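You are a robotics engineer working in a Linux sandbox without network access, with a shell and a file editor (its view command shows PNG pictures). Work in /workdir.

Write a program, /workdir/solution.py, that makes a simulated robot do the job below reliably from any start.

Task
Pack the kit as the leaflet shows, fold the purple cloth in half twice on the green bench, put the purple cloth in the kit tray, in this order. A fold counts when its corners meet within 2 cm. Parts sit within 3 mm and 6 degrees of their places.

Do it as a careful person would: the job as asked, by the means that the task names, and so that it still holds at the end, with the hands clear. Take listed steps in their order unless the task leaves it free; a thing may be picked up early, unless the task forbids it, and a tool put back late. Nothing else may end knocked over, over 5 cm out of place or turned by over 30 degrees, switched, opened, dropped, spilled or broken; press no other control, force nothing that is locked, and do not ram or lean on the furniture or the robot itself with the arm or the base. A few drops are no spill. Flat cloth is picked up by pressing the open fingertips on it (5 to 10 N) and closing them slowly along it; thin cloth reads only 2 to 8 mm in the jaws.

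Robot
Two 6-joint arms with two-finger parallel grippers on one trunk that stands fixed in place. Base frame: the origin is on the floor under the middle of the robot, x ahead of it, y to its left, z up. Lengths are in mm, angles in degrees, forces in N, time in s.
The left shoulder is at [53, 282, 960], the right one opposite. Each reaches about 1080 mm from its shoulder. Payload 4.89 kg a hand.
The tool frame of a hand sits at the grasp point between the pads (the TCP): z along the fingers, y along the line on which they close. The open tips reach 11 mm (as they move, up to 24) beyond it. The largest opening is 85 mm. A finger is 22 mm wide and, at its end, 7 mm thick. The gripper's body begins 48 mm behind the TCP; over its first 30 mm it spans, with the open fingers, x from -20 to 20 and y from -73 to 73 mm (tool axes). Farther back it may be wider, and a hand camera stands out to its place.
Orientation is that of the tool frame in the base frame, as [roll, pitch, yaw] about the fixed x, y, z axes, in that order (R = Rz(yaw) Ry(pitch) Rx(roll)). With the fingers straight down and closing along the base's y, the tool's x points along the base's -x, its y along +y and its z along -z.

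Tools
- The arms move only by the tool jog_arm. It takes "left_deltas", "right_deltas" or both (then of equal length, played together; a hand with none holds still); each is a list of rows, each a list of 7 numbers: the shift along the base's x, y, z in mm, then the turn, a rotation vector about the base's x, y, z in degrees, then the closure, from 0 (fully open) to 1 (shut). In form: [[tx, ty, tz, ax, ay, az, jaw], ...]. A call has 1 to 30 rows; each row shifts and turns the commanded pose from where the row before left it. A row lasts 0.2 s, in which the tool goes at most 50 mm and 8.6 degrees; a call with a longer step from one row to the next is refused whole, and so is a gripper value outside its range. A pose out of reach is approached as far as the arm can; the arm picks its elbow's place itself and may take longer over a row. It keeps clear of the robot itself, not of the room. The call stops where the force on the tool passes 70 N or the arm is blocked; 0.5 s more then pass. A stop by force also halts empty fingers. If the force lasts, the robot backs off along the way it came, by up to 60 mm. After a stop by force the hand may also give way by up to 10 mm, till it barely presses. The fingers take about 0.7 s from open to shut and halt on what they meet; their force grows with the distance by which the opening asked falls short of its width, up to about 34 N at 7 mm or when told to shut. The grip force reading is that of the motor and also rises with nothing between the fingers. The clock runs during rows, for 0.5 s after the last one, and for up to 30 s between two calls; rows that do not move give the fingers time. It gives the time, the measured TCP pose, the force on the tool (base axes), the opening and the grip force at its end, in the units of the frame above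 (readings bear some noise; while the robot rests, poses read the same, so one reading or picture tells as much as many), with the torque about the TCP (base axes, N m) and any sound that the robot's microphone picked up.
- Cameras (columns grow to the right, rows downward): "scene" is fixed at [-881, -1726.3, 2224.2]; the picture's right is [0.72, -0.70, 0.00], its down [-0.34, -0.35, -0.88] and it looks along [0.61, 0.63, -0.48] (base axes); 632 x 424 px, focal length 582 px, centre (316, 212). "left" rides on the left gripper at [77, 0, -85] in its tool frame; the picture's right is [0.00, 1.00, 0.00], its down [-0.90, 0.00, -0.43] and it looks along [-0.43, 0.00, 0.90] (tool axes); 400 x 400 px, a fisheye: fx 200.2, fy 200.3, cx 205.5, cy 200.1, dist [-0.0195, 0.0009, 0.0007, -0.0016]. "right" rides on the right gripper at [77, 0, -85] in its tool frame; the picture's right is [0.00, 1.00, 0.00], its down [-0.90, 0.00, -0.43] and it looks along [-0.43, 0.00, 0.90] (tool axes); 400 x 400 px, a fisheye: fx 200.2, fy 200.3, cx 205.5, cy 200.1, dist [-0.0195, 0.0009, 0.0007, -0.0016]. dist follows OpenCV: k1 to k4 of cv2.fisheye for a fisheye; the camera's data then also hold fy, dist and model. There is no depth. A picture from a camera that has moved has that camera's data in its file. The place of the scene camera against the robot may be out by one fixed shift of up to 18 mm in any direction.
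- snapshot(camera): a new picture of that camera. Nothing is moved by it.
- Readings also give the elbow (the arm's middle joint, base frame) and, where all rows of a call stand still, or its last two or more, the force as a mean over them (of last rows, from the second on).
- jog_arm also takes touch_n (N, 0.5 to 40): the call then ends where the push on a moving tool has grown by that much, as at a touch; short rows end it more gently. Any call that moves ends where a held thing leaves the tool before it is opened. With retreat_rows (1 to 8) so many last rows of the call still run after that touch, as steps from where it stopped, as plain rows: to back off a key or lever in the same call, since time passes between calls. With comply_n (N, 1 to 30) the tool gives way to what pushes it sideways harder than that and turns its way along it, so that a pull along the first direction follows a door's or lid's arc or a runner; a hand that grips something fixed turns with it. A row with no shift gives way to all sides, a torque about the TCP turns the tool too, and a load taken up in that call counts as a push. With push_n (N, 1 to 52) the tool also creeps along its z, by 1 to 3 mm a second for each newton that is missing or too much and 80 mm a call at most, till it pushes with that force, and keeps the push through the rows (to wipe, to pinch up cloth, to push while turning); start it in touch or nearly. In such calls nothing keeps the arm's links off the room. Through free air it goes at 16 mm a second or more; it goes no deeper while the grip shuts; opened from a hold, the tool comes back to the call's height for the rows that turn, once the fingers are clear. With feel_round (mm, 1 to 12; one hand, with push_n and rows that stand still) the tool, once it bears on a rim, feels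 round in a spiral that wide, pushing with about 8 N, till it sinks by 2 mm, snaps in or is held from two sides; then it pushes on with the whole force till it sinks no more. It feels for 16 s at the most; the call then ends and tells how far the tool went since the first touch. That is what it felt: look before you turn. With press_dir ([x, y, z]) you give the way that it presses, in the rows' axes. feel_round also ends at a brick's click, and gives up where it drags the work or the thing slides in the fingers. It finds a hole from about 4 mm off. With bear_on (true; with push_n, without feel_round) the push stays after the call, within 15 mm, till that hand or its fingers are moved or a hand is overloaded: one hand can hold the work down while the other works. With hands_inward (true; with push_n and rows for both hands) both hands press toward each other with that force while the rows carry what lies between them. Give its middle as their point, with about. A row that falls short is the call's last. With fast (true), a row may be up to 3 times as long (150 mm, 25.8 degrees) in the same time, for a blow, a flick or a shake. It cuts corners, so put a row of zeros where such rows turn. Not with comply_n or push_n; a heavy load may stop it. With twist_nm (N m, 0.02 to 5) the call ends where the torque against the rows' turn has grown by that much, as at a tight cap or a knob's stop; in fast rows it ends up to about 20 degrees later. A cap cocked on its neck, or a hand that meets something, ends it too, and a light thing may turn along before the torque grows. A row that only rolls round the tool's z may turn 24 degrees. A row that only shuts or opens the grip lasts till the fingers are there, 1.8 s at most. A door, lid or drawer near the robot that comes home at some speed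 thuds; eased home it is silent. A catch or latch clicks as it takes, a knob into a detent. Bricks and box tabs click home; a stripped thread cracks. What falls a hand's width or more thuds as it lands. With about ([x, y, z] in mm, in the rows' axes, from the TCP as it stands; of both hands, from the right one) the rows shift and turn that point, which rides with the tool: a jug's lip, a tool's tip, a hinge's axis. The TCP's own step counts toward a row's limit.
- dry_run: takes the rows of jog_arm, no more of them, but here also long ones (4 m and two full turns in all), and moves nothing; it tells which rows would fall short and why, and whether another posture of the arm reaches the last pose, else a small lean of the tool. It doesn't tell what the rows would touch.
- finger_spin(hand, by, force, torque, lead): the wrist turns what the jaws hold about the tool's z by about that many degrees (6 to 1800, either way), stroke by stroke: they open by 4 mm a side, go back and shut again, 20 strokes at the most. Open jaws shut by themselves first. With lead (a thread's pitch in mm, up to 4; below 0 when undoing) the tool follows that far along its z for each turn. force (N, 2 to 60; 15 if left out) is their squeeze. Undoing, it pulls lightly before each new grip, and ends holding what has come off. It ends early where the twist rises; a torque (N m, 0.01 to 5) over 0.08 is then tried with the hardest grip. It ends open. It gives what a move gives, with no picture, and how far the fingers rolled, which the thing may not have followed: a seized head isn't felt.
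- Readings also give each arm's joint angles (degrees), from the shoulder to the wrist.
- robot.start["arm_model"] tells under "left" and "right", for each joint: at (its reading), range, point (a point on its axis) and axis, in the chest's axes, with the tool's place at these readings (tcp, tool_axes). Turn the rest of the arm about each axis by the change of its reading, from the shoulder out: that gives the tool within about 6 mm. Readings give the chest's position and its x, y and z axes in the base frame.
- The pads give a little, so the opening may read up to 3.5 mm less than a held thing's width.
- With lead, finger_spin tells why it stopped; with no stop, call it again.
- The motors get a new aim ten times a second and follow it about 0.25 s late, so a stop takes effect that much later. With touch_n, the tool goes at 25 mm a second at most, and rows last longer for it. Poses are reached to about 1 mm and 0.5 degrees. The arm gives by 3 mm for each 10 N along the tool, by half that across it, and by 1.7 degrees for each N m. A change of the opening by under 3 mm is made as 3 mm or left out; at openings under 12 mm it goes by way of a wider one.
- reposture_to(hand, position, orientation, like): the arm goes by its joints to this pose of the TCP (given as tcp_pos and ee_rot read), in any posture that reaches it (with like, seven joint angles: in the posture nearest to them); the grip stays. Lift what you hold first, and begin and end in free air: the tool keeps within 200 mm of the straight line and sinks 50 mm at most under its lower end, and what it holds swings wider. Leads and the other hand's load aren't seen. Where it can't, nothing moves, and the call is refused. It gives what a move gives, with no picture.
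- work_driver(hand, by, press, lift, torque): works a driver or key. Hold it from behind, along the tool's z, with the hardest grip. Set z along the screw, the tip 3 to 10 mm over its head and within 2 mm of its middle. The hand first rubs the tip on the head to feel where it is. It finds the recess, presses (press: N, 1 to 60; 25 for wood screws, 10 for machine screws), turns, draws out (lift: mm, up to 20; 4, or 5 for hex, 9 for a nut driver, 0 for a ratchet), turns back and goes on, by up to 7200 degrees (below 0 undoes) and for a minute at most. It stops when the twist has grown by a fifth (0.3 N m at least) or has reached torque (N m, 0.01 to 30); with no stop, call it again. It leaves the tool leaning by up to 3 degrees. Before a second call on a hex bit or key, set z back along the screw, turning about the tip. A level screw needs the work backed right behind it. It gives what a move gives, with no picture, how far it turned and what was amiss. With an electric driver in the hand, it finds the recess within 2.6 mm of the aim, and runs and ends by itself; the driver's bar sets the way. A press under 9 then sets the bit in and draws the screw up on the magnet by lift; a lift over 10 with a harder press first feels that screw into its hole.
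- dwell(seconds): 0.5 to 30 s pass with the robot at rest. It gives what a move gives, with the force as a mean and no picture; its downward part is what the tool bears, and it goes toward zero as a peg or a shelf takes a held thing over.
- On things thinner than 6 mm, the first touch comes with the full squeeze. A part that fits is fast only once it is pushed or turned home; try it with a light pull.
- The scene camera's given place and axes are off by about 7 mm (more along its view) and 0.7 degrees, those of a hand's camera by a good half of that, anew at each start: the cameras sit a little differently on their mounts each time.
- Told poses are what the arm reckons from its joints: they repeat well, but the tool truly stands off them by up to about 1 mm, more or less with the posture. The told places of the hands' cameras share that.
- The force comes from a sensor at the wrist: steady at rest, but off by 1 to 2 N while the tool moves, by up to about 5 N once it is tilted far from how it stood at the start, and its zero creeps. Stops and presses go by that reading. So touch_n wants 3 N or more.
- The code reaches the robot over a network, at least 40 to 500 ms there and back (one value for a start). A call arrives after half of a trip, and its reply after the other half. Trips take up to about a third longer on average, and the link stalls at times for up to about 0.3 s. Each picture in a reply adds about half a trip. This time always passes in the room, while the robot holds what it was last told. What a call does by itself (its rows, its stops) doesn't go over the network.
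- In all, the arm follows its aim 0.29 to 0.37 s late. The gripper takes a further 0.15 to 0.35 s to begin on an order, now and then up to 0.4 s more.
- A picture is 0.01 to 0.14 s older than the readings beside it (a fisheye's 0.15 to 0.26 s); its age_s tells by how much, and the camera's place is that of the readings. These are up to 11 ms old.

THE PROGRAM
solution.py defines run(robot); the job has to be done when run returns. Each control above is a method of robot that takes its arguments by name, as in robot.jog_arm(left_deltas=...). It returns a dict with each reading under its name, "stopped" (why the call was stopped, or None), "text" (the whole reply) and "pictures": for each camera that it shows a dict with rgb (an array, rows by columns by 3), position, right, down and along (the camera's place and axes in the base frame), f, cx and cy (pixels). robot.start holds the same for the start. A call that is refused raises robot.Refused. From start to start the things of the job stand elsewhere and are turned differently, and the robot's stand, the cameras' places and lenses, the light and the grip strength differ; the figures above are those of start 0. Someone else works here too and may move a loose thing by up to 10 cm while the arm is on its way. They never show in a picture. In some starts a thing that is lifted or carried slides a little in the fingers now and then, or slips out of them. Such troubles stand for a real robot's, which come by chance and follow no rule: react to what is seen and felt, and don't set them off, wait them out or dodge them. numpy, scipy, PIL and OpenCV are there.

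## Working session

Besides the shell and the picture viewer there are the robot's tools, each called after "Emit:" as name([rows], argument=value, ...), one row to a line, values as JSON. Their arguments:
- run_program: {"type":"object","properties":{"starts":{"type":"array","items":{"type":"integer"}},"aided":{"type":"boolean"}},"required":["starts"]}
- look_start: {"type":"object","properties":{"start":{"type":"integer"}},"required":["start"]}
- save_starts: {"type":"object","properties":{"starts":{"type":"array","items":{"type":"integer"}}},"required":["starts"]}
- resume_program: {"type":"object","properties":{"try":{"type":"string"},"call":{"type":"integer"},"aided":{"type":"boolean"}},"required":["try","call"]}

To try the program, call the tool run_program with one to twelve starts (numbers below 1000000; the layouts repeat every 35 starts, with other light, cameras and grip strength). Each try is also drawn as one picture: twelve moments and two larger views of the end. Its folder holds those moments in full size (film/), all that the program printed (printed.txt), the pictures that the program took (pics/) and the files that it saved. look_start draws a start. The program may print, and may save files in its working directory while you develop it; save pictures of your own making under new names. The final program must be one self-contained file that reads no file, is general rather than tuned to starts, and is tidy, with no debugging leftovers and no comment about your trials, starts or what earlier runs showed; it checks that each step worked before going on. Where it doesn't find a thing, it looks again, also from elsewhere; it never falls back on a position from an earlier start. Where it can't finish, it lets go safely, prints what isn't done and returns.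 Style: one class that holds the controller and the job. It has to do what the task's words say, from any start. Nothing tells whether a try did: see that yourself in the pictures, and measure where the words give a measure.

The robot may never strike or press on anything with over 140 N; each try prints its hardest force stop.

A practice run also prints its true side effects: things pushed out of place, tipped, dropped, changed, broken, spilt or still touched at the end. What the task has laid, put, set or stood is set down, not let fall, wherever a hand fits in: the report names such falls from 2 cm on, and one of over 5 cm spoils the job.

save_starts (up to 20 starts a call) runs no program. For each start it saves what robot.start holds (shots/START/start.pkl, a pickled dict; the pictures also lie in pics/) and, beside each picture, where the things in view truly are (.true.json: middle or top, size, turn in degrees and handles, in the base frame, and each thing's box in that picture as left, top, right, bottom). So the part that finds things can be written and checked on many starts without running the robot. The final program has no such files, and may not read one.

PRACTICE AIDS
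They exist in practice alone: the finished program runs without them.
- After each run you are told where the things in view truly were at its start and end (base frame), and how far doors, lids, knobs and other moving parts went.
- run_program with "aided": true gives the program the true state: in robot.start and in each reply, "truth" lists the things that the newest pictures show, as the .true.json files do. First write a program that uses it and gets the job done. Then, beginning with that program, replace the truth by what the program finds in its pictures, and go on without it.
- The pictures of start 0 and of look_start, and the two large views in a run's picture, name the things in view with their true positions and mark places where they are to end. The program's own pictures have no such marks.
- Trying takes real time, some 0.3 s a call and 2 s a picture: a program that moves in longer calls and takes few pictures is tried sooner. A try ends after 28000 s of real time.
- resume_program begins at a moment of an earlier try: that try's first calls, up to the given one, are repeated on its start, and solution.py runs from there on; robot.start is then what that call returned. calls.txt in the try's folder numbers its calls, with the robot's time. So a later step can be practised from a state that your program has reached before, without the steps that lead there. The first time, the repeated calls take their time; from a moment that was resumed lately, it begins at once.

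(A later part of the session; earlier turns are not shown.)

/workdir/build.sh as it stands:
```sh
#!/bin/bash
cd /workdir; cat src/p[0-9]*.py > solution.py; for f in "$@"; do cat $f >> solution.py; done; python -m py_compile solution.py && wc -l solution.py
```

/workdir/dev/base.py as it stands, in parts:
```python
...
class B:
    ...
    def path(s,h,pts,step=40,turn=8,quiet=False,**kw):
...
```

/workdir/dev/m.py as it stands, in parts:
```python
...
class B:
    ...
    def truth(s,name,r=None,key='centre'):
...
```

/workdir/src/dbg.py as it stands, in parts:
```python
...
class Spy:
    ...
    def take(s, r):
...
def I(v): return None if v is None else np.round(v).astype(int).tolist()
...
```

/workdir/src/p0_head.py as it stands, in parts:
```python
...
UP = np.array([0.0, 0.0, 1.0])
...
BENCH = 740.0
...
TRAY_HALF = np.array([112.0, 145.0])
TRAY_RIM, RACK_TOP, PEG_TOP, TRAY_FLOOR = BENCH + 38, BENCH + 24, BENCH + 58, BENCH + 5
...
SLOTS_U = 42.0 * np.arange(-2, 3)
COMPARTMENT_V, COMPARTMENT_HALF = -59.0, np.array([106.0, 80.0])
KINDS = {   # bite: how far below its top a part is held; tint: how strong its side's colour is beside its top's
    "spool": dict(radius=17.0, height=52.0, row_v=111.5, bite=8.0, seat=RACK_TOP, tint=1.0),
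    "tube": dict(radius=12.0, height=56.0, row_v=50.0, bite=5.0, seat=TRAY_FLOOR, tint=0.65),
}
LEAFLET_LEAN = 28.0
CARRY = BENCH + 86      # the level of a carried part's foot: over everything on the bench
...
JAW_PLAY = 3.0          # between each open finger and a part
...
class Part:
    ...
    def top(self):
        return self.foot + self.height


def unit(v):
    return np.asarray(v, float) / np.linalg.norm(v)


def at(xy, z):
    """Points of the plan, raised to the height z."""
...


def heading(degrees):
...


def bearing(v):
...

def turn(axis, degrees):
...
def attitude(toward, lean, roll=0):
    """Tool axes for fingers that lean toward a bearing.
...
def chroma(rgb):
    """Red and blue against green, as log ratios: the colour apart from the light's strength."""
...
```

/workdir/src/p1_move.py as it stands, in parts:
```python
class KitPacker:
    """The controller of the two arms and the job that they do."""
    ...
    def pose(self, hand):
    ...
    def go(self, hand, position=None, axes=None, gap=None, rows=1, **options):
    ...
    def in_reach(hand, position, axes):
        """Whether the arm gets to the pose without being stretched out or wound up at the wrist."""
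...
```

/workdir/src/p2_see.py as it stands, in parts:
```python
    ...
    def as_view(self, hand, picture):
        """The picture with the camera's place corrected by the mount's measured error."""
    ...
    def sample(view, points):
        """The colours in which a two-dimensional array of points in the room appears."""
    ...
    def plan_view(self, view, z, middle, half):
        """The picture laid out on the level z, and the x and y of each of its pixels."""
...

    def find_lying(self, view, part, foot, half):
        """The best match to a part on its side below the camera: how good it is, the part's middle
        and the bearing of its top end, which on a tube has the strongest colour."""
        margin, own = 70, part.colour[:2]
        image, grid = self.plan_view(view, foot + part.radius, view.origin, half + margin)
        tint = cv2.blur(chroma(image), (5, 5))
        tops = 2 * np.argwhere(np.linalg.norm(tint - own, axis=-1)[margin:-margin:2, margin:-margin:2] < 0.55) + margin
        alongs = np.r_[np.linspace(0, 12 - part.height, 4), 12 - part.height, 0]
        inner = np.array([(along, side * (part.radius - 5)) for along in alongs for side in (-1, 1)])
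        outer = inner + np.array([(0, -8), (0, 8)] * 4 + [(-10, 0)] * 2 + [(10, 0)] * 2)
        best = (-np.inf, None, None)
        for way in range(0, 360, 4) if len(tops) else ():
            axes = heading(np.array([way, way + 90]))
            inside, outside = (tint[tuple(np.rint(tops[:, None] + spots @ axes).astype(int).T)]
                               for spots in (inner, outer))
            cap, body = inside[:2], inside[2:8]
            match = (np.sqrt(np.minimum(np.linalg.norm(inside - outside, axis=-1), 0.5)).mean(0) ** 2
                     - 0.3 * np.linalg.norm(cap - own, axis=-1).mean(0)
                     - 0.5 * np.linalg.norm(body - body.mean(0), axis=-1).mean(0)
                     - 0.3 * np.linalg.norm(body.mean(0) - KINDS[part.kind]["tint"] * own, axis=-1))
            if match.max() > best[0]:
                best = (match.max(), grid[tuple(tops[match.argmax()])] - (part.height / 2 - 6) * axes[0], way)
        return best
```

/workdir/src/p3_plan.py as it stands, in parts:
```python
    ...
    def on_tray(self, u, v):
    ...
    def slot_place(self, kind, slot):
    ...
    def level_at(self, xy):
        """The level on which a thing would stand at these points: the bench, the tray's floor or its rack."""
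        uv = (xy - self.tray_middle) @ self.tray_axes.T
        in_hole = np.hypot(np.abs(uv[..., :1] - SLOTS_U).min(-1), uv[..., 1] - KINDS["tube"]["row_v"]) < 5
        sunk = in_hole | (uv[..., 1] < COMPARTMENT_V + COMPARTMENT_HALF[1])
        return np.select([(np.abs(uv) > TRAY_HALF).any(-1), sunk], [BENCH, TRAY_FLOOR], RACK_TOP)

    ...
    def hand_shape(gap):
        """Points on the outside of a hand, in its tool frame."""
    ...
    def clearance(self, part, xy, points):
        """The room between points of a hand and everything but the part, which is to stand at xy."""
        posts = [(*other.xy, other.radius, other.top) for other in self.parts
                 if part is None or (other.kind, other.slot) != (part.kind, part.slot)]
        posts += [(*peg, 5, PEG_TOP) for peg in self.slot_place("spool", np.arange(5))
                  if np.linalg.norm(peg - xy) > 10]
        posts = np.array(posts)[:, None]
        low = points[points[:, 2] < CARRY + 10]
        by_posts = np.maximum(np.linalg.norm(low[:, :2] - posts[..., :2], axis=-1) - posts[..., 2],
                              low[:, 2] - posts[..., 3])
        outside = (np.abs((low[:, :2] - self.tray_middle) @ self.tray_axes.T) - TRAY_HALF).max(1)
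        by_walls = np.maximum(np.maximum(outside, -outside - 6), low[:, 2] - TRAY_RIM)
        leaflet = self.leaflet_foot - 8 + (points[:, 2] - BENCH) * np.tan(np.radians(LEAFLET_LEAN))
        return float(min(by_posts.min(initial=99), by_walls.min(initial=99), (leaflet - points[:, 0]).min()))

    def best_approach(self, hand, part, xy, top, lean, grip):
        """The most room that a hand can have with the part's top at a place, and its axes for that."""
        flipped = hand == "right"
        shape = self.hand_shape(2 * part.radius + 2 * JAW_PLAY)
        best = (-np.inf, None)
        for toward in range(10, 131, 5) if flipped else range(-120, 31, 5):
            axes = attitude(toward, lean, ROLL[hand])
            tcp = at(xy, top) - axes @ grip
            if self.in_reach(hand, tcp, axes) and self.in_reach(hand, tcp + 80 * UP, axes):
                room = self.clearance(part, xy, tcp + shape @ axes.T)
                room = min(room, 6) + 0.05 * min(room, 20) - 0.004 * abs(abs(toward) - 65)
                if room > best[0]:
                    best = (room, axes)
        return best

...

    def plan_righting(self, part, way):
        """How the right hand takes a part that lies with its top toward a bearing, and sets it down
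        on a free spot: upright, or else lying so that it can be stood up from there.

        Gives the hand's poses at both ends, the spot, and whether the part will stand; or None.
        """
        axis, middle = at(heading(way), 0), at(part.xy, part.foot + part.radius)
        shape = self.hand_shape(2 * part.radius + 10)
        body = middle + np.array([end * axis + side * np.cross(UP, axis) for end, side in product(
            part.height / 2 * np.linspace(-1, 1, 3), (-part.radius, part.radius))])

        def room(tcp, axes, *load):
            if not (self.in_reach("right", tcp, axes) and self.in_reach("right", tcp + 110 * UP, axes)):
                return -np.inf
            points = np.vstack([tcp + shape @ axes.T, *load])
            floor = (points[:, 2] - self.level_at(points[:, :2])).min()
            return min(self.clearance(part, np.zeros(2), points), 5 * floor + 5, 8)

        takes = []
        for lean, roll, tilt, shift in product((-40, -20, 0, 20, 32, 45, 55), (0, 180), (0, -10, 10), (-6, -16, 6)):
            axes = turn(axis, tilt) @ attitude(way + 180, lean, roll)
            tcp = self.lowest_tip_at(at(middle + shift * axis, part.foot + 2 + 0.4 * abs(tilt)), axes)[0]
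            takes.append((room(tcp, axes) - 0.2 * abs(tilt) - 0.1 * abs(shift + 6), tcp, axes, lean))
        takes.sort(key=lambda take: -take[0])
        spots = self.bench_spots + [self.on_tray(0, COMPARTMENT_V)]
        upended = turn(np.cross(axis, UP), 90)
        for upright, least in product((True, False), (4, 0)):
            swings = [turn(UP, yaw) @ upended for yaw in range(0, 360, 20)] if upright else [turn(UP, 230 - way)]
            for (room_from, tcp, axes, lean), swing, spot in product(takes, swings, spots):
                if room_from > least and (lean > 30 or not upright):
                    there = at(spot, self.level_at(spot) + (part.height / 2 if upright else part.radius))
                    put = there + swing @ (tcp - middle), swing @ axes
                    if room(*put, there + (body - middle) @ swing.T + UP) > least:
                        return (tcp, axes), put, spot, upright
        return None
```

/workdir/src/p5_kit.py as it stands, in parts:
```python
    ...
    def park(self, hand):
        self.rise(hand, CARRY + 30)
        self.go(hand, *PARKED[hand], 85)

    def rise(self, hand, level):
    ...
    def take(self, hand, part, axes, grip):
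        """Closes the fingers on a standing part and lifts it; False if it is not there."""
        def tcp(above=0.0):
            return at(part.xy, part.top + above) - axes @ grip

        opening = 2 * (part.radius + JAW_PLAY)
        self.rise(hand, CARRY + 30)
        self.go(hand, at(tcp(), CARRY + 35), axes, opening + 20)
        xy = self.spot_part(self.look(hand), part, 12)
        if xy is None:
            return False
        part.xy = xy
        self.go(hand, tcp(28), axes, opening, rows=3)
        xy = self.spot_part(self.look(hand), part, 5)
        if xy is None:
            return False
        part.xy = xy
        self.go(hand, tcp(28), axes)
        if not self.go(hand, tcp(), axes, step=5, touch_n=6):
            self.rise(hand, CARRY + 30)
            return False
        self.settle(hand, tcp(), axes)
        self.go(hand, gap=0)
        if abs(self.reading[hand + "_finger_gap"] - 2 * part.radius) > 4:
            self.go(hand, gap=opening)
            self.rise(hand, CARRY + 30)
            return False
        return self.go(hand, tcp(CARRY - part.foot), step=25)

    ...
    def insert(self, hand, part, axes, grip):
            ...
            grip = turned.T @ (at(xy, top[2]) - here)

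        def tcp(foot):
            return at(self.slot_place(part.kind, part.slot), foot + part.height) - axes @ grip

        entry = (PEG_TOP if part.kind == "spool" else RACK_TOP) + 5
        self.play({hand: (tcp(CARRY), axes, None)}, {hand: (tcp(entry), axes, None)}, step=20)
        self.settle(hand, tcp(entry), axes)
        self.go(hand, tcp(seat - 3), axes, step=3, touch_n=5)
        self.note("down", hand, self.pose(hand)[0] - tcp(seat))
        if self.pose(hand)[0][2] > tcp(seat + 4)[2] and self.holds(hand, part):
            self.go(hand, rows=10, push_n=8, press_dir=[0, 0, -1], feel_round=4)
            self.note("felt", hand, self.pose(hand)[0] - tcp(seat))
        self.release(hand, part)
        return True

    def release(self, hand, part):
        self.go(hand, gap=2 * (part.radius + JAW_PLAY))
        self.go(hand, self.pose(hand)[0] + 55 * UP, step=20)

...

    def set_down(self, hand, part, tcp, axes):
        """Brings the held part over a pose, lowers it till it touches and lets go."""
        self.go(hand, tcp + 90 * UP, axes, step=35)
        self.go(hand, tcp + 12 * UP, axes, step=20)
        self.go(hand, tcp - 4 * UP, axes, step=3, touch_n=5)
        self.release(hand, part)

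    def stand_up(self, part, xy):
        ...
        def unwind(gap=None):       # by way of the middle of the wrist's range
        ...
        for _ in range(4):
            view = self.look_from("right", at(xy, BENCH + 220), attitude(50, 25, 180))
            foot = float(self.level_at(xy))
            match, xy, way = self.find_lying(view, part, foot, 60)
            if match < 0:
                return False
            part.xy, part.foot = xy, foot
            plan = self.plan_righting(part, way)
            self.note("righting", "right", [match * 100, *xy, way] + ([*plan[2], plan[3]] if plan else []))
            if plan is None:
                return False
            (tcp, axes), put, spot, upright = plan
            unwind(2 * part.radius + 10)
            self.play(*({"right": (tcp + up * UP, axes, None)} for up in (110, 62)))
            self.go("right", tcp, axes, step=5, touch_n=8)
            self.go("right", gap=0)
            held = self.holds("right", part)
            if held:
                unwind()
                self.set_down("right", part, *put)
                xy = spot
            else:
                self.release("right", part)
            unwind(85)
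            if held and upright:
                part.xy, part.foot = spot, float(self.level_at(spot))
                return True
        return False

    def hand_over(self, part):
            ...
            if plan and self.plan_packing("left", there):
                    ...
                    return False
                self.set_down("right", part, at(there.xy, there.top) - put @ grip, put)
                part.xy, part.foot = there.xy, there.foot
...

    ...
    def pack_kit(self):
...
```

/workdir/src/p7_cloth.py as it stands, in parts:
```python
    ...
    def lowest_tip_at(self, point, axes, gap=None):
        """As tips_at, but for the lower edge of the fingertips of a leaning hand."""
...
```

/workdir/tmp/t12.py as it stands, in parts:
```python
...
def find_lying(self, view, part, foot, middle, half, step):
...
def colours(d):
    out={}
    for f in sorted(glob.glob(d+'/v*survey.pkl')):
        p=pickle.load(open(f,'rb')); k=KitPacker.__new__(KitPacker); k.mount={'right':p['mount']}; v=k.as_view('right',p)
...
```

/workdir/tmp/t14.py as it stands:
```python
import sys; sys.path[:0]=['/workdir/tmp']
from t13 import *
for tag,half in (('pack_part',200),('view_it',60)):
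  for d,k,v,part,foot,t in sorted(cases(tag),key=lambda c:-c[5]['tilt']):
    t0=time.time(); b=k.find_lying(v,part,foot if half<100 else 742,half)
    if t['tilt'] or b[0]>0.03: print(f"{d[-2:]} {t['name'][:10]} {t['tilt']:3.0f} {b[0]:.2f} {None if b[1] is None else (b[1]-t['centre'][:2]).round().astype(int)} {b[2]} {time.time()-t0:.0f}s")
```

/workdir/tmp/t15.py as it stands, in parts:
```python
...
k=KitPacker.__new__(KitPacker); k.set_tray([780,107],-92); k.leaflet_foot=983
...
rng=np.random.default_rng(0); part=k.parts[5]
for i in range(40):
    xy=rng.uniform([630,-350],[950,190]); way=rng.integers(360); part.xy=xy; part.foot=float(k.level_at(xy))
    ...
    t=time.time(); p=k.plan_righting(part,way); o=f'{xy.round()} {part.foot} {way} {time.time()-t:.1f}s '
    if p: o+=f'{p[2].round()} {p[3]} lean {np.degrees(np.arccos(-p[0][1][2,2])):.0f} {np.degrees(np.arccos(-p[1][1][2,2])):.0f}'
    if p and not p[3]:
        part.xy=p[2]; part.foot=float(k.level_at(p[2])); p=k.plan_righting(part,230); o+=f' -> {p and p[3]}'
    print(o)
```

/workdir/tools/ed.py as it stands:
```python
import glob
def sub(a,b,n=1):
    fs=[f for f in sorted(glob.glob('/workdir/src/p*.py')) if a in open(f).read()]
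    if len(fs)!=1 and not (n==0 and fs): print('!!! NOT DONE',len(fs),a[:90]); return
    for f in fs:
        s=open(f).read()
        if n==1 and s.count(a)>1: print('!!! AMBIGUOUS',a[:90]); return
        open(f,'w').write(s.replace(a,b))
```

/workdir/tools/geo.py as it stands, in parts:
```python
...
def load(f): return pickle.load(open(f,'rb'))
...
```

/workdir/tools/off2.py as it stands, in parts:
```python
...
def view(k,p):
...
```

View /workdir/tmp/a.png

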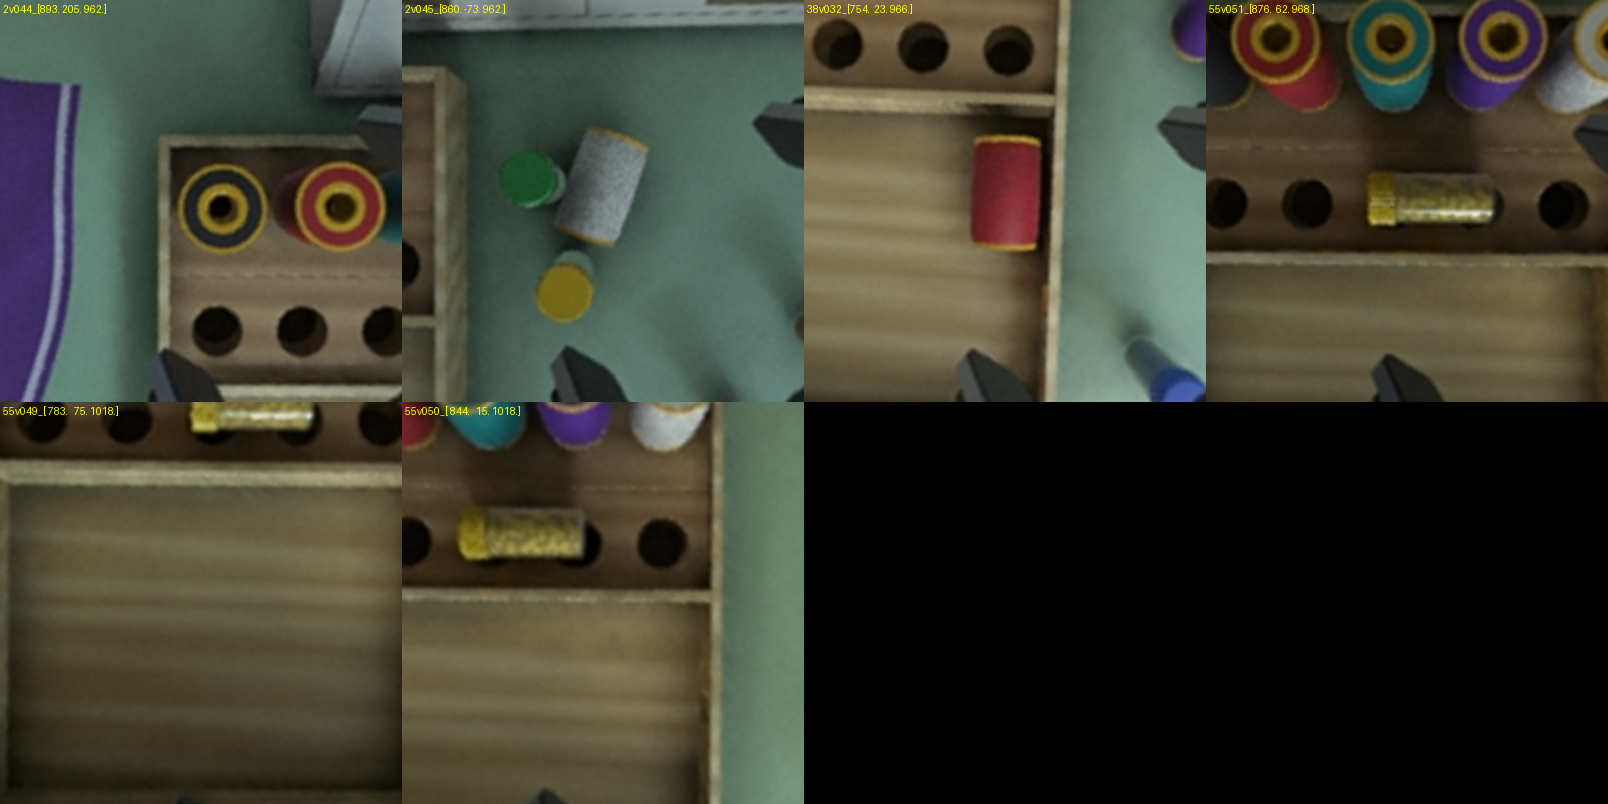

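```bash
cd /workdir; PYTHONPATH=tools python - <<'E'
from ed import sub
s=open('src/p3_plan.py').read(); s=s[:s.index('    def plan_righting')]+'''    def plan_righting(self, part, way):
        """How the right hand takes a part that lies with its top toward a bearing, by its sides or by its
        ends, and sets it down on a free spot: upright, or else lying so that it can be stood up from there.

        Gives the hand's poses at both ends, its opening, the spot and whether the part will stand; or None.
        """
        axis, middle = at(heading(way), 0), at(part.xy, part.foot + part.radius)
        body = np.array([end * part.height / 2 * axis + side * part.radius * np.cross(UP, axis)
                         for end, side in product((-1, 0, 1), (-1, 1))])

        def room(tcp, axes, opening, *load):
            if not (self.in_reach("right", tcp, axes) and self.in_reach("right", tcp + 110 * UP, axes)):
                return -np.inf
            points = np.vstack([tcp + self.hand_shape(opening) @ axes.T, *load])
            floor = (points[:, 2] - self.level_at(points[:, :2])).min()
            return min(self.clearance(part, np.zeros(2), points), 5 * floor + 5, 8)

        takes = []
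        for by_sides, lean, roll, shift, play in product((True, False), (0, 20, -20, 32, -32, 45, 55), (0, 180),
                                                         (6, -6, 14), (10, 6)):
            toward, opening = (way + 180, 2 * part.radius + play) if by_sides else (way + 90, part.height + play)
            axes = attitude(toward, lean, roll)
            tcp = self.lowest_tip_at(at(part.xy + shift * heading(toward), part.foot + 2), axes)[0]
            takes.append((room(tcp, axes, opening) + 0.6 * (play - 10), tcp, axes, opening, by_sides and lean > 30))
        takes.sort(key=lambda take: -take[0])
        spots = self.bench_spots + [self.on_tray(0, COMPARTMENT_V)]
        upended = turn(np.cross(axis, UP), 90)
        for upright, least in ((True, 4), (False, 4), (True, 0), (False, -5)):
            swings = [turn(UP, yaw) @ upended for yaw in range(0, 360, 20)] if upright else [turn(UP, 230 - way)]
            for (room_from, tcp, axes, opening, can_upend), swing, spot in product(takes, swings, spots):
                if room_from > least and (can_upend or not upright):
                    there = at(spot, self.level_at(spot) + (part.height / 2 if upright else part.radius))
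                    put = there + swing @ (tcp - middle), swing @ axes
                    if room(*put, opening, there + UP + 1.2 * body @ swing.T * [1, 1, 0.8]) > 4:
                        return (tcp, axes), put, opening, spot, upright
        return None

'''
open('src/p3_plan.py','w').write(s)
sub('''        outside = (np.abs((low[:, :2] - self.tray_middle) @ self.tray_axes.T) - TRAY_HALF).max(1)
        by_walls = np.maximum(np.maximum(outside, -outside - 6), low[:, 2] - TRAY_RIM)
''','''        uv = (low[:, :2] - self.tray_middle) @ self.tray_axes.T
        outside = (np.abs(uv) - TRAY_HALF).max(1)
        inside = np.minimum(-outside - 6, np.abs(uv[:, 1] - DIVIDER_V) - 3)
        by_walls = np.maximum(np.maximum(outside, inside), low[:, 2] - TRAY_RIM)
''')
sub('''(uv[..., 1] < COMPARTMENT_V + COMPARTMENT_HALF[1])''','''(uv[..., 1] < DIVIDER_V)''')
sub('''COMPARTMENT_V, COMPARTMENT_HALF = -59.0, np.array([106.0, 80.0])''','''COMPARTMENT_V, COMPARTMENT_HALF, DIVIDER_V = -59.0, np.array([106.0, 80.0]), 24.0''')
sub('''    def release(self, hand, part):
        self.go(hand, gap=2 * (part.radius + JAW_PLAY))
''','''    def release(self, hand, opening):
        self.go(hand, gap=opening)
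''')
sub('''        self.release(hand, part)
        return True''','''        self.release(hand, part.opening)
        return True''')
sub('''    def set_down(self, hand, part, tcp, axes):''','''    def set_down(self, hand, tcp, axes, opening):''')
sub('''touch_n=5)
        self.release(hand, part)
''','''touch_n=5)
        self.release(hand, opening)
''')
sub('''self.set_down("right", part, at(there.xy, there.top) - put @ grip, put)''','''self.set_down("right", at(there.xy, there.top) - put @ grip, put, part.opening)''')
sub('''self.set_down("right", part, *put)''','''self.set_down("right", *put, opening)''')
sub('''self.release("right", part)''','''self.release("right", opening)''')
sub('''(tcp, axes), put, spot, upright = plan
            unwind(2 * part.radius + 10)''','''(tcp, axes), put, opening, spot, upright = plan
            unwind(opening)''')
sub('''([*plan[2], plan[3]] if plan''','''([plan[2], *plan[3], plan[4]] if plan''')
sub('''        return self.foot + self.height
''','''        return self.foot + self.height

    @property
    def opening(self):
        return 2 * (self.radius + JAW_PLAY)
''')
sub('''        opening = 2 * (part.radius + JAW_PLAY)
        self.rise(hand, CARRY + 30)
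        self.go(hand, at(tcp(), CARRY + 35), axes, opening + 20)''','''        self.rise(hand, CARRY + 30)
        self.go(hand, at(tcp(), CARRY + 35), axes, part.opening + 20)''')
sub('''tcp(28), axes, opening, rows=3)''','''tcp(28), axes, part.opening, rows=3)''')
sub('''            self.go(hand, gap=opening)
            self.rise(hand, CARRY + 30)
            return False''','''            self.release(hand, part.opening)
            return False''')
sub('''self.hand_shape(2 * part.radius + 2 * JAW_PLAY)''','''self.hand_shape(part.opening)''')
E
./build.sh src/dbg.py src/x2.py; sed -i 's/p\[2\]/p[3]/g; s/p\[3\]} lean/p[4]} op {p[2]} lean/; s/not p\[3\]/not p[4]/; s/p and p\[3\]}/p and p[4]}/; s/range(40)/range(120)/; s/<12 or/<10 or/' tmp/t15.py; sed -i 's/op {p\[3\]}/op {p[2]}/' tmp/t15.py; python tmp/t15.py | awk '{printf "%s | ", $0; if (NR%2==0) print ""}'
cat > tmp/t17.py <<'E'
import sys; sys.path[:0]=['/workdir/tmp']
from t12 import *
d='/workdir/runs/064_start55'; cs=colours(d); part=cs['yellow bead tube']; print(part.colour)
for f in sorted(glob.glob(d+'/v0[45]*.pkl')):
    p=pickle.load(open(f,'rb')); k=KitPacker.__new__(KitPacker); k.mount={'right':p['mount']}; v=k.as_view('right',p)
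    b=k.find_lying(v,part,764,170); print(f[-28:],round(b[0],2),b[1] is not None and b[1].round(),b[2])
print(chroma(k.sample(v,at(np.array([[[877+dx,y] for y in range(85,20,-6)] for dx in (-14,-7,0,7,14)],float),776))).round(1).transpose(2,0,1))
E
python tmp/t17.py
```

```text
1552 solution.py
[ 834. -204.] 740.0 110 0.2s [784. -66.] True op 34.0 lean 32 58 | [ 891. -349.] 740.0 141 0.1s [ 698. -227.] True op 34.0 lean 32 58 | 
[686. 116.] 745.0 7 0.2s [ 815. -190.] False op 34.0 lean nan nan -> True | [ 726. -122.] 740.0 194 0.2s [ 698. -227.] True op 34.0 lean 32 58 | 
[ 639. -283.] 740.0 2 0.2s [784. -66.] False op 66.0 lean 0 0 -> True | [861. -66.] 740.0 48 0.1s [ 815. -190.] False op 34.0 lean 0 0 -> True | 
[729. -88.] 740.0 258 0.2s [ 698. -227.] True op 34.0 lean 32 58 | [ 929. -157.] 740.0 320 0.1s [ 815. -190.] False op 34.0 lean 20 20 -> True | 
[ 813. -176.] 740.0 259 0.2s [ 698. -227.] True op 34.0 lean 32 58 | [ 738. -139.] 740.0 213 0.3s [ 698. -227.] True op 34.0 lean 32 58 | 
[ 915. -227.] 740.0 257 0.9s [ 815. -190.] False op 34.0 lean 0 0 -> True | [ 882. -221.] 740.0 285 0.2s [ 815. -190.] False op 34.0 lean 0 0 -> True | 
[ 649. -168.] 740.0 315 0.2s [ 815. -190.] True op 34.0 lean 45 45 | [ 678. -107.] 740.0 322 0.5s [721. 109.] True op 34.0 lean 32 58 | 
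[ 704. -322.] 740.0 286 0.5s [721. 109.] True op 34.0 lean 32 58 | [ 759. -243.] 740.0 340 0.4s [721. 109.] True op 34.0 lean 32 58 | 
[ 816. -189.] 740.0 32 0.2s [ 815. -190.] False op 34.0 lean 0 0 -> True | [ 747. -293.] 740.0 339 0.4s [721. 109.] True op 34.0 lean 32 58 | 
[935. -80.] 740.0 158 0.1s [ 698. -227.] True op 34.0 lean 32 58 | [ 934. -102.] 740.0 358 0.1s [ 815. -190.] False op 34.0 lean 20 20 -> True | 
[872. -81.] 740.0 151 0.2s [ 698. -227.] True op 34.0 lean 32 58 | [ 936. -270.] 740.0 186 0.2s [ 698. -227.] True op 34.0 lean 32 58 | 
[ 784. -225.] 740.0 321 0.5s [721. 109.] True op 34.0 lean 32 58 | [ 926. -206.] 740.0 288 0.2s [ 815. -190.] False op 34.0 lean 0 0 -> True | 
[ 802. -111.] 740.0 53 0.2s [ 698. -227.] False op 34.0 lean 32 32 -> True | [ 827. -335.] 740.0 333 1.0s [ 815. -190.] False op 34.0 lean 0 0 -> True | 
[ 899. -314.] 740.0 23 0.2s [ 815. -190.] False op 34.0 lean 0 0 -> True | [ 740. -118.] 740.0 314 0.5s [721. 109.] True op 34.0 lean 32 58 | 
[ 810. -210.] 740.0 347 0.2s [ 815. -190.] False op 34.0 lean 0 0 -> True | [707. 130.] 745.0 78 0.1s [ 815. -190.] False op 34.0 lean 0 nan -> True | 
[ 670. -194.] 740.0 81 0.2s [ 766. -130.] True op 34.0 lean 32 58 | [818. -51.] 740.0 275 0.2s [ 698. -227.] True op 34.0 lean 32 58 | 
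[ 809. -194.] 740.0 291 0.3s [ 698. -227.] True op 34.0 lean 32 58 | [762.  92.] 745.0 297 0.2s [ 698. -227.] True op 34.0 lean 32 58 | 
[ 937. -151.] 740.0 225 0.5s [ 698. -227.] True op 34.0 lean 32 58 | [807. -29.] 740.0 9 0.2s [784. -66.] False op 66.0 lean 0 0 -> True | 
[ 677. -130.] 740.0 305 0.5s [721. 109.] True op 34.0 lean 32 58 | [ 921. -327.] 740.0 213 0.2s [ 698. -227.] True op 34.0 lean 32 58 | 
[763.  98.] 745.0 296 0.2s [ 815. -190.] False op 34.0 lean 0 0 -> True | [ 633. -153.] 740.0 39 0.3s [ 815. -190.] True op 34.0 lean 32 58 | 
[ 839. -202.] 740.0 28 0.2s [784. -66.] False op 66.0 lean 0 0 -> True | [855. 160.] 764.0 282 0.1s [847. -83.] False op 66.0 lean 32 32 -> False | 
[ 907. -318.] 740.0 45 0.1s [ 815. -190.] False op 34.0 lean 0 0 -> True | [ 752. -118.] 740.0 113 0.2s [784. -66.] True op 34.0 lean 32 58 | 
[ 729. -204.] 740.0 183 0.2s [ 698. -227.] True op 34.0 lean 32 58 | [912. -74.] 740.0 310 0.1s [ 815. -190.] False op 34.0 lean 20 20 -> True | 
[688. 125.] 745.0 113 0.9s [ 815. -190.] False op 34.0 lean 0 0 -> True | [ 905. -217.] 740.0 202 0.2s [ 698. -227.] True op 34.0 lean 32 58 | 
[844.  36.] 764.0 50 0.1s [ 698. -227.] False op 34.0 lean 32 32 -> True | [ 683. -136.] 740.0 321 0.5s [721. 109.] True op 34.0 lean 32 58 | 
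[810. -38.] 740.0 327 0.2s [ 815. -190.] False op 34.0 lean 0 0 -> True | [692. -66.] 740.0 270 0.2s [784. -66.] False op 66.0 lean 0 0 -> True | 
[ 813. -347.] 740.0 195 0.3s [ 698. -227.] True op 34.0 lean 32 58 | [943. -31.] 740.0 278 0.1s [784. -66.] False op 66.0 lean 20 20 -> True | 
[ 732. -249.] 740.0 130 0.2s [ 698. -227.] True op 34.0 lean 32 58 | [ 687. -140.] 740.0 334 0.4s [721. 109.] True op 34.0 lean 32 58 | 
[ 862. -303.] 740.0 22 0.2s [784. -66.] False op 66.0 lean 0 nan -> True | [756. 122.] 745.0 83 0.1s [ 815. -190.] False op 34.0 lean nan nan -> True | 
[ 923. -281.] 740.0 213 0.7s [ 698. -227.] True op 34.0 lean 32 58 | [833. -82.] 740.0 14 0.2s [ 698. -227.] False op 34.0 lean 32 32 -> True | 
[ 846. -178.] 740.0 58 0.1s [ 815. -190.] False op 34.0 lean 0 0 -> True | [ 883. -300.] 740.0 182 0.2s [ 815. -190.] False op 34.0 lean 0 0 -> True | 
[ 815. -243.] 740.0 264 0.2s [784. -66.] False op 66.0 lean 0 0 -> True | [689. 170.] 745.0 15 0.2s [ 815. -190.] False op 34.0 lean 0 nan -> True | 
[ 752. -174.] 740.0 250 0.2s [ 698. -227.] True op 34.0 lean 32 58 | [880. -88.] 740.0 357 0.2s [784. -66.] False op 66.0 lean 0 0 -> True | 
[ 886. -176.] 740.0 218 0.2s [ 698. -227.] True op 34.0 lean 55 35 | [ 702. -154.] 740.0 286 0.2s [ 698. -227.] True op 34.0 lean 32 58 | 
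[764. -58.] 740.0 208 0.3s [ 698. -227.] True op 34.0 lean 32 58 | [ 760. -350.] 740.0 40 0.6s [721. 109.] True op 34.0 lean 32 58 | 
[ 855. -191.] 740.0 100 0.9s [ 698. -227.] True op 34.0 lean 32 58 | [ 813. -299.] 740.0 276 0.2s [ 698. -227.] True op 34.0 lean 32 58 | 
[ 755. -310.] 740.0 162 0.2s [ 698. -227.] True op 34.0 lean 32 58 | [ 767. -121.] 740.0 171 0.1s [ 698. -227.] True op 34.0 lean 32 58 | 
[ 818. -284.] 740.0 103 0.2s [784. -66.] False op 66.0 lean 0 0 -> True | [ 0.07721138 -0.6608658   0.        ]
tart55/v040_right_survey.pkl 0.01 [873. -29.] 176
tart55/v041_right_survey.pkl -0.03 [ 660. -213.] 92
tart55/v042_right_survey.pkl 0.17 [900.  56.] 128
tart55/v043_right_survey.pkl 0.02 [699. -14.] 276
tart55/v044_right_survey.pkl 0.03 [ 766. -353.] 320
tart55/v045_right_survey.pkl -0.0 [ 657. -311.] 272
tart55/v046_right_survey.pkl -0.04 [1024. -175.] 208
tart55/v047_right_survey.pkl 0.18 [875.  46.] 92
tart55/v048_right_survey.pkl 0.03 [693. -14.] 268
tart55/v049_right_survey.pkl 0.15 [865.  49.] 68
tart55/v050_right_survey.pkl 0.21 [956.  63.] 100
rt55/v051_right_stand_up.pkl 0.19 [953. -12.] 272
[[[ 0.2  0.3  0.2  0.2  0.3  0.3  0.3  0.3  0.2  0.2  0.2]
  [ 0.3  0.1  0.1  0.1  0.  -0.  -0.   0.  -0.  -0.   0. ]
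  [ 0.2  0.1  0.1  0.1  0.1  0.1  0.1  0.1  0.1  0.1  0.1]
  [ 0.2  0.2  0.1  0.1  0.1  0.   0.1  0.1  0.1  0.1  0.1]
  [ 0.2  0.3  0.2  0.2  0.2  0.1  0.2  0.2  0.2  0.2  0.1]]

 [[-0.5 -0.8 -0.7 -0.7 -0.6 -0.7 -0.5 -0.5 -0.3 -0.4 -0.3]
  [-0.5 -1.1 -1.4 -0.6 -0.4 -0.3 -0.3 -0.2 -0.1 -0.1 -0.1]
  [-0.4 -0.9 -0.8 -0.6 -0.6 -0.6 -0.6 -0.6 -0.6 -0.6 -0.6]
  [-0.4 -1.1 -1.3 -0.5 -0.5 -0.5 -0.4 -0.5 -0.4 -0.4 -0.4]
  [-0.4 -0.4 -0.6 -0.5 -0.4 -0.4 -0.4 -0.4 -0.3 -0.3 -0.3]]]/workdir/tmp/t15.py:13: RuntimeWarning: invalid value encountered in arccos
  if p: o+=f'{p[3].round()} {p[4]} op {p[2]} lean {np.degrees(np.arccos(-p[0][1][2,2])):.0f} {np.degrees(np.arccos(-p[1][1][2,2])):.0f}'
```

```bash
cd /workdir; sed -i "s/for f in sorted(glob.glob(d+'\/v\*survey.pkl')):/for f in sorted(glob.glob(d+'\/v0[01]*survey.pkl'))[:4]:/" tmp/t12.py; python tmp/t17.py | head -14
```

```text
[ 0.17594814 -1.6404972   0.        ]
tart55/v040_right_survey.pkl -inf False None
tart55/v041_right_survey.pkl -inf False None
tart55/v042_right_survey.pkl 0.08 [878.  57.] 88
tart55/v043_right_survey.pkl -inf False None
tart55/v044_right_survey.pkl -inf False None
tart55/v045_right_survey.pkl -inf False None
tart55/v046_right_survey.pkl -inf False None
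tart55/v047_right_survey.pkl 0.07 [876.  56.] 88
tart55/v048_right_survey.pkl -inf False None
tart55/v049_right_survey.pkl -0.15 [878.  52.] 80
tart55/v050_right_survey.pkl 0.05 [876.  55.] 84
rt55/v051_right_stand_up.pkl 0.04 [951. 150.] 88
[[[ 0.2  0.3  0.2  0.2  0.3  0.3  0.3  0.3  0.2  0.2  0.2]
```

```bash
cd /workdir; PYTHONPATH=tools python - <<'E'
from ed import sub
s=open('src/p2_see.py').read(); s=s[:s.index('    def find_lying')]+'''    def find_lying(self, view, part, foot, half):
        """The best match to a part on its side below the camera: how good it is, the part's middle
        and the bearing of its top end, which on a tube has the stronger colour."""
        margin, own = 70, part.colour[:2]
        image, grid = self.plan_view(view, foot + part.radius, view.origin, half + margin)
        tint = cv2.blur(chroma(image), (5, 5))
        strength = np.clip(tint @ own / (own @ own), 0.3, 1.3)      # shade and gloss make a colour paler
        stray = np.linalg.norm(tint - strength[..., None] * own, axis=-1)
        tops = 2 * np.argwhere(((stray < 0.3) & (strength > 0.5))[margin:-margin:2, margin:-margin:2]) + margin
        alongs = np.r_[np.linspace(0, 12 - part.height, 4), 12 - part.height, 0]
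        inner = np.array([(along, side * (part.radius - 5)) for along in alongs for side in (-1, 1)])
        outer = inner + np.array([(0, -8), (0, 8)] * 4 + [(-10, 0)] * 2 + [(10, 0)] * 2)
        best = (-np.inf, None, None)
        for way in range(0, 360, 4) if len(tops) else ():
            axes = heading(np.array([way, way + 90]))
            inside, outside = (tuple(np.rint(tops[:, None] + spots @ axes).astype(int).T) for spots in (inner, outer))
            cap, body = strength[inside][:2].mean(0), strength[inside][2:8]
            edges = np.sqrt(np.minimum(np.linalg.norm(tint[inside] - tint[outside], axis=-1), 0.5)).mean(0) ** 2
            match = (edges - 0.6 * stray[inside].mean(0) - 0.4 * body.std(0)
                     + 0.3 * np.minimum(cap - body.mean(0), 0.3) * (part.kind == "tube"))
            if match.max() > best[0]:
                best = (match.max(), grid[tuple(tops[match.argmax()])] - (part.height / 2 - 6) * axes[0], way)
        return best

'''
open('src/p2_see.py','w').write(s)
sub('''KINDS = {   # bite: how far below its top a part is held; tint: how strong its side's colour is beside its top's
    "spool": dict(radius=17.0, height=52.0, row_v=111.5, bite=8.0, seat=RACK_TOP, tint=1.0),
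    "tube": dict(radius=12.0, height=56.0, row_v=50.0, bite=5.0, seat=TRAY_FLOOR, tint=0.65),
}''','''KINDS = {               # bite: how far below its top a part is held
    "spool": dict(radius=17.0, height=52.0, row_v=111.5, bite=8.0, seat=RACK_TOP),
    "tube": dict(radius=12.0, height=56.0, row_v=50.0, bite=5.0, seat=TRAY_FLOOR),
}''')
E
./build.sh src/dbg.py src/x2.py; python tmp/t14.py | awk '{printf "%s | ", $0; if (NR%3==0) print ""}'; python tmp/t17.py | head -14 | cut -c10-
```

```text
1552 solution.py
t8 blue bead  180 0.23 [9 0] 184 0s | t2 yellow bea  90 0.54 [ 0 -1] 264 0s | t2 pink bead   90 0.56 [-1  0] 156 0s | 
t2 blue bead   90 0.55 [ 0 -3] 320 0s | t2 orange bea  90 0.33 [-2  1] 152 0s | t2 green bead  90 0.37 [-2 -1] 76 0s | 
38 yellow bea  90 0.52 [-1  1] 48 0s | 38 pink bead   90 0.54 [2 2] 84 0s | 38 blue bead   90 0.47 [-1  1] 268 0s | 
38 orange bea  90 0.32 [3 1] 20 0s | 38 green bead  90 0.29 [3 0] 12 0s | 55 pink bead   90 0.55 [-2 -1] 192 0s | 
55 blue bead   90 0.35 [-1  1] 268 0s | 55 orange bea  90 0.51 [ 1 -1] 4 0s | t8 short purp  90 0.16 [157 409] 336 0s | 
t8 yellow bea  90 0.43 [ 3 -1] 12 0s | t8 pink bead   90 0.53 [1 2] 192 0s | t8 orange bea  90 0.27 [3 2] 40 0s | 
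t2 short teal   0 0.06 [-28   5] 348 0s | t2 short whit   0 0.10 [-239   -2] 296 5s | 38 short blac   0 0.19 [ 56 129] 56 1s | 
38 short teal   0 0.05 [ 129 -174] 308 0s | 38 short purp   0 0.09 [ 8 -1] 188 0s | 55 short blac   0 0.16 [ 68 106] 60 4s | 
55 short teal   0 0.07 [-90 196] 244 0s | 55 short purp   0 0.03 [ 4 -5] 120 0s | 55 short whit   0 0.10 [-110   33] 140 4s | 
55 short red    0 0.16 [ 0 -1] 156 0s | 55 short whit   0 0.20 [-125  255] 88 4s | t8 short blac   0 0.18 [-109  -88] 216 1s | 
t8 short teal   0 0.09 [  97 -139] 356 0s | t8 short whit   0 0.19 [-239   61] 336 4s | t8 blue bead  180 0.26 [15 -5] 160 0s | 
t2 yellow bea  90 0.51 [ 1 -1] 264 0s | t2 pink bead   90 0.55 [0 0] 156 0s | t2 blue bead   90 0.53 [ 2 -3] 320 0s | 
t2 orange bea  90 0.34 [ 1 -1] 156 0s | t2 green bead  90 0.28 [-2  0] 76 0s | 38 yellow bea  90 0.46 [-1  1] 48 0s | 
38 pink bead   90 0.54 [ 0 -1] 84 0s | 38 blue bead   90 0.49 [ 0 -2] 272 0s | 38 orange bea  90 0.31 [2 1] 24 0s | 
38 green bead  90 0.25 [1 0] 12 0s | 55 pink bead   90 0.55 [-2 -1] 192 0s | 55 blue bead   90 0.54 [ 0 -1] 272 0s | 
55 orange bea  90 0.52 [-1 -1] 0 0s | t8 short purp  90 0.37 [3 1] 80 0s | t8 yellow bea  90 0.47 [1 0] 24 0s | 
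t8 pink bead   90 0.56 [-2 -1] 196 0s | t8 orange bea  90 0.26 [1 0] 40 0s | 55 short red   15 0.23 [-2 -7] 268 0s | 
t2 short teal   0 0.05 [-34   4] 4 0s | t2 short purp   0 0.07 [-3 -8] 56 0s | t2 short whit   0 0.05 [  2 -14] 272 0s | 
38 short blac   0 0.03 [ 18 -30] 116 0s | 38 short red    0 0.03 [-3 -9] 68 0s | 38 short teal   0 0.04 [-2 -8] 68 0s | 
38 short purp   0 0.09 [-7 -2] 8 0s | 55 short blac   0 0.09 [ 54 -61] 164 0s | 55 short red    0 0.04 [-6 -8] 32 0s | 
55 short teal   0 0.03 [-4  4] 296 0s | 55 short purp   0 0.06 [ 5 -7] 144 0s | 55 short whit   0 0.06 [-13  -5] 188 0s | 
55 short whit   0 0.12 [-5 -4] 60 0s | t8 short teal   0 0.07 [-32   0] 356 0s | t8 short whit   0 0.06 [ 36 -35] 276 0s | 
814 -1.6404972   0.        ]
40_right_survey.pkl -inf False None
41_right_survey.pkl -inf False None
42_right_survey.pkl 0.38 [877.  60.] 76
43_right_survey.pkl -inf False None
44_right_survey.pkl -inf False None
45_right_survey.pkl -inf False None
46_right_survey.pkl -inf False None
47_right_survey.pkl 0.37 [876.  56.] 88
48_right_survey.pkl -inf False None
49_right_survey.pkl 0.34 [875.  51.] 88
50_right_survey.pkl 0.39 [876.  55.] 84
_right_stand_up.pkl 0.35 [875.  50.] 84
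0.3  0.2  0.2  0.3  0.3  0.3  0.3  0.2  0.2  0.2]
```

```bash
cd /workdir; PYTHONPATH=tools python - <<'E'
from ed import sub
sub('''        spots = self.bench_spots + [self.on_tray(0, COMPARTMENT_V)]
''','''        spots = sorted(self.bench_spots + [self.on_tray(0, COMPARTMENT_V)], key=lambda spot: -self.clearance(
            part, spot, at([spot, spot + 60 * heading(LYING_WAY)], BENCH)))
''')
sub('turn(UP, 230 - way)','turn(UP, LYING_WAY - way)')
sub('''JAW_PLAY = 3.0          # between each open finger and a part
''','''JAW_PLAY = 3.0          # between each open finger and a part
LYING_WAY = 230.0       # where the top of a lying part points for the right hand to stand it up most easily
LYING_MATCH = 0.15      # the least match that counts as a lying part
''')
sub('match > 0 and','match > LYING_MATCH and')
sub('if match < 0:','if match < LYING_MATCH:')
E
cat > src/x2.py <<'E'
class Y(Dev):
    def insert(s, hand, part, axes, grip):
        if (part.kind, part.slot) in s.todo and hand == 'right':
            s.todo.remove((part.kind, part.slot)); rng = s.rng
            p, A = s.pose(hand); q = at(s.slot_place('tube', part.slot) - 85 * heading(bearing(axes[:, 0])), p[2])
            s.go(hand, p + rng.uniform(0, 1) * (q - p), turn(at(heading(rng.uniform(0, 360)), 0), 12) @ A); s.go(hand, gap=60); s.go(hand, None, A, 0)
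            print(' DROP', end=' ')
        return super().insert(hand, part, axes, grip)
    def pack_part(s, part):
        name = min((t for t in s.robot.truth.values() if part.kind in t['name']), key=lambda t: np.linalg.norm(np.array(t['centre'][:2]) - part.xy))['name']
        print(); s.cur = name
        try: super().pack_part(part)
        except Failure as e:
            t = s.robot.truth[name]; print('FAIL', e, I(t['centre']), t['tilt'], end=''); part.xy = np.array(t['centre'][:2]); s.rise('right', 880)
    def stand_up(s, part, xy):
        t = s.robot.truth[s.cur]; print('true', I(t['centre']), t['tilt'], end=''); return super().stand_up(part, xy)
def run(robot):
    d = Y(Spy(robot)); d.rng = np.random.default_rng(int(robot.start['left_tcp_pos'][0] * 10))
    d.todo = [('spool', int(d.rng.integers(5)))] + [('tube', k) for k in range(5)]
    try: d.pack_kit(); print('DONE')
    except Exception: print(traceback.format_exc()[-300:])
E
./build.sh src/dbg.py src/x2.py
```

```text
1561 solution.py
```

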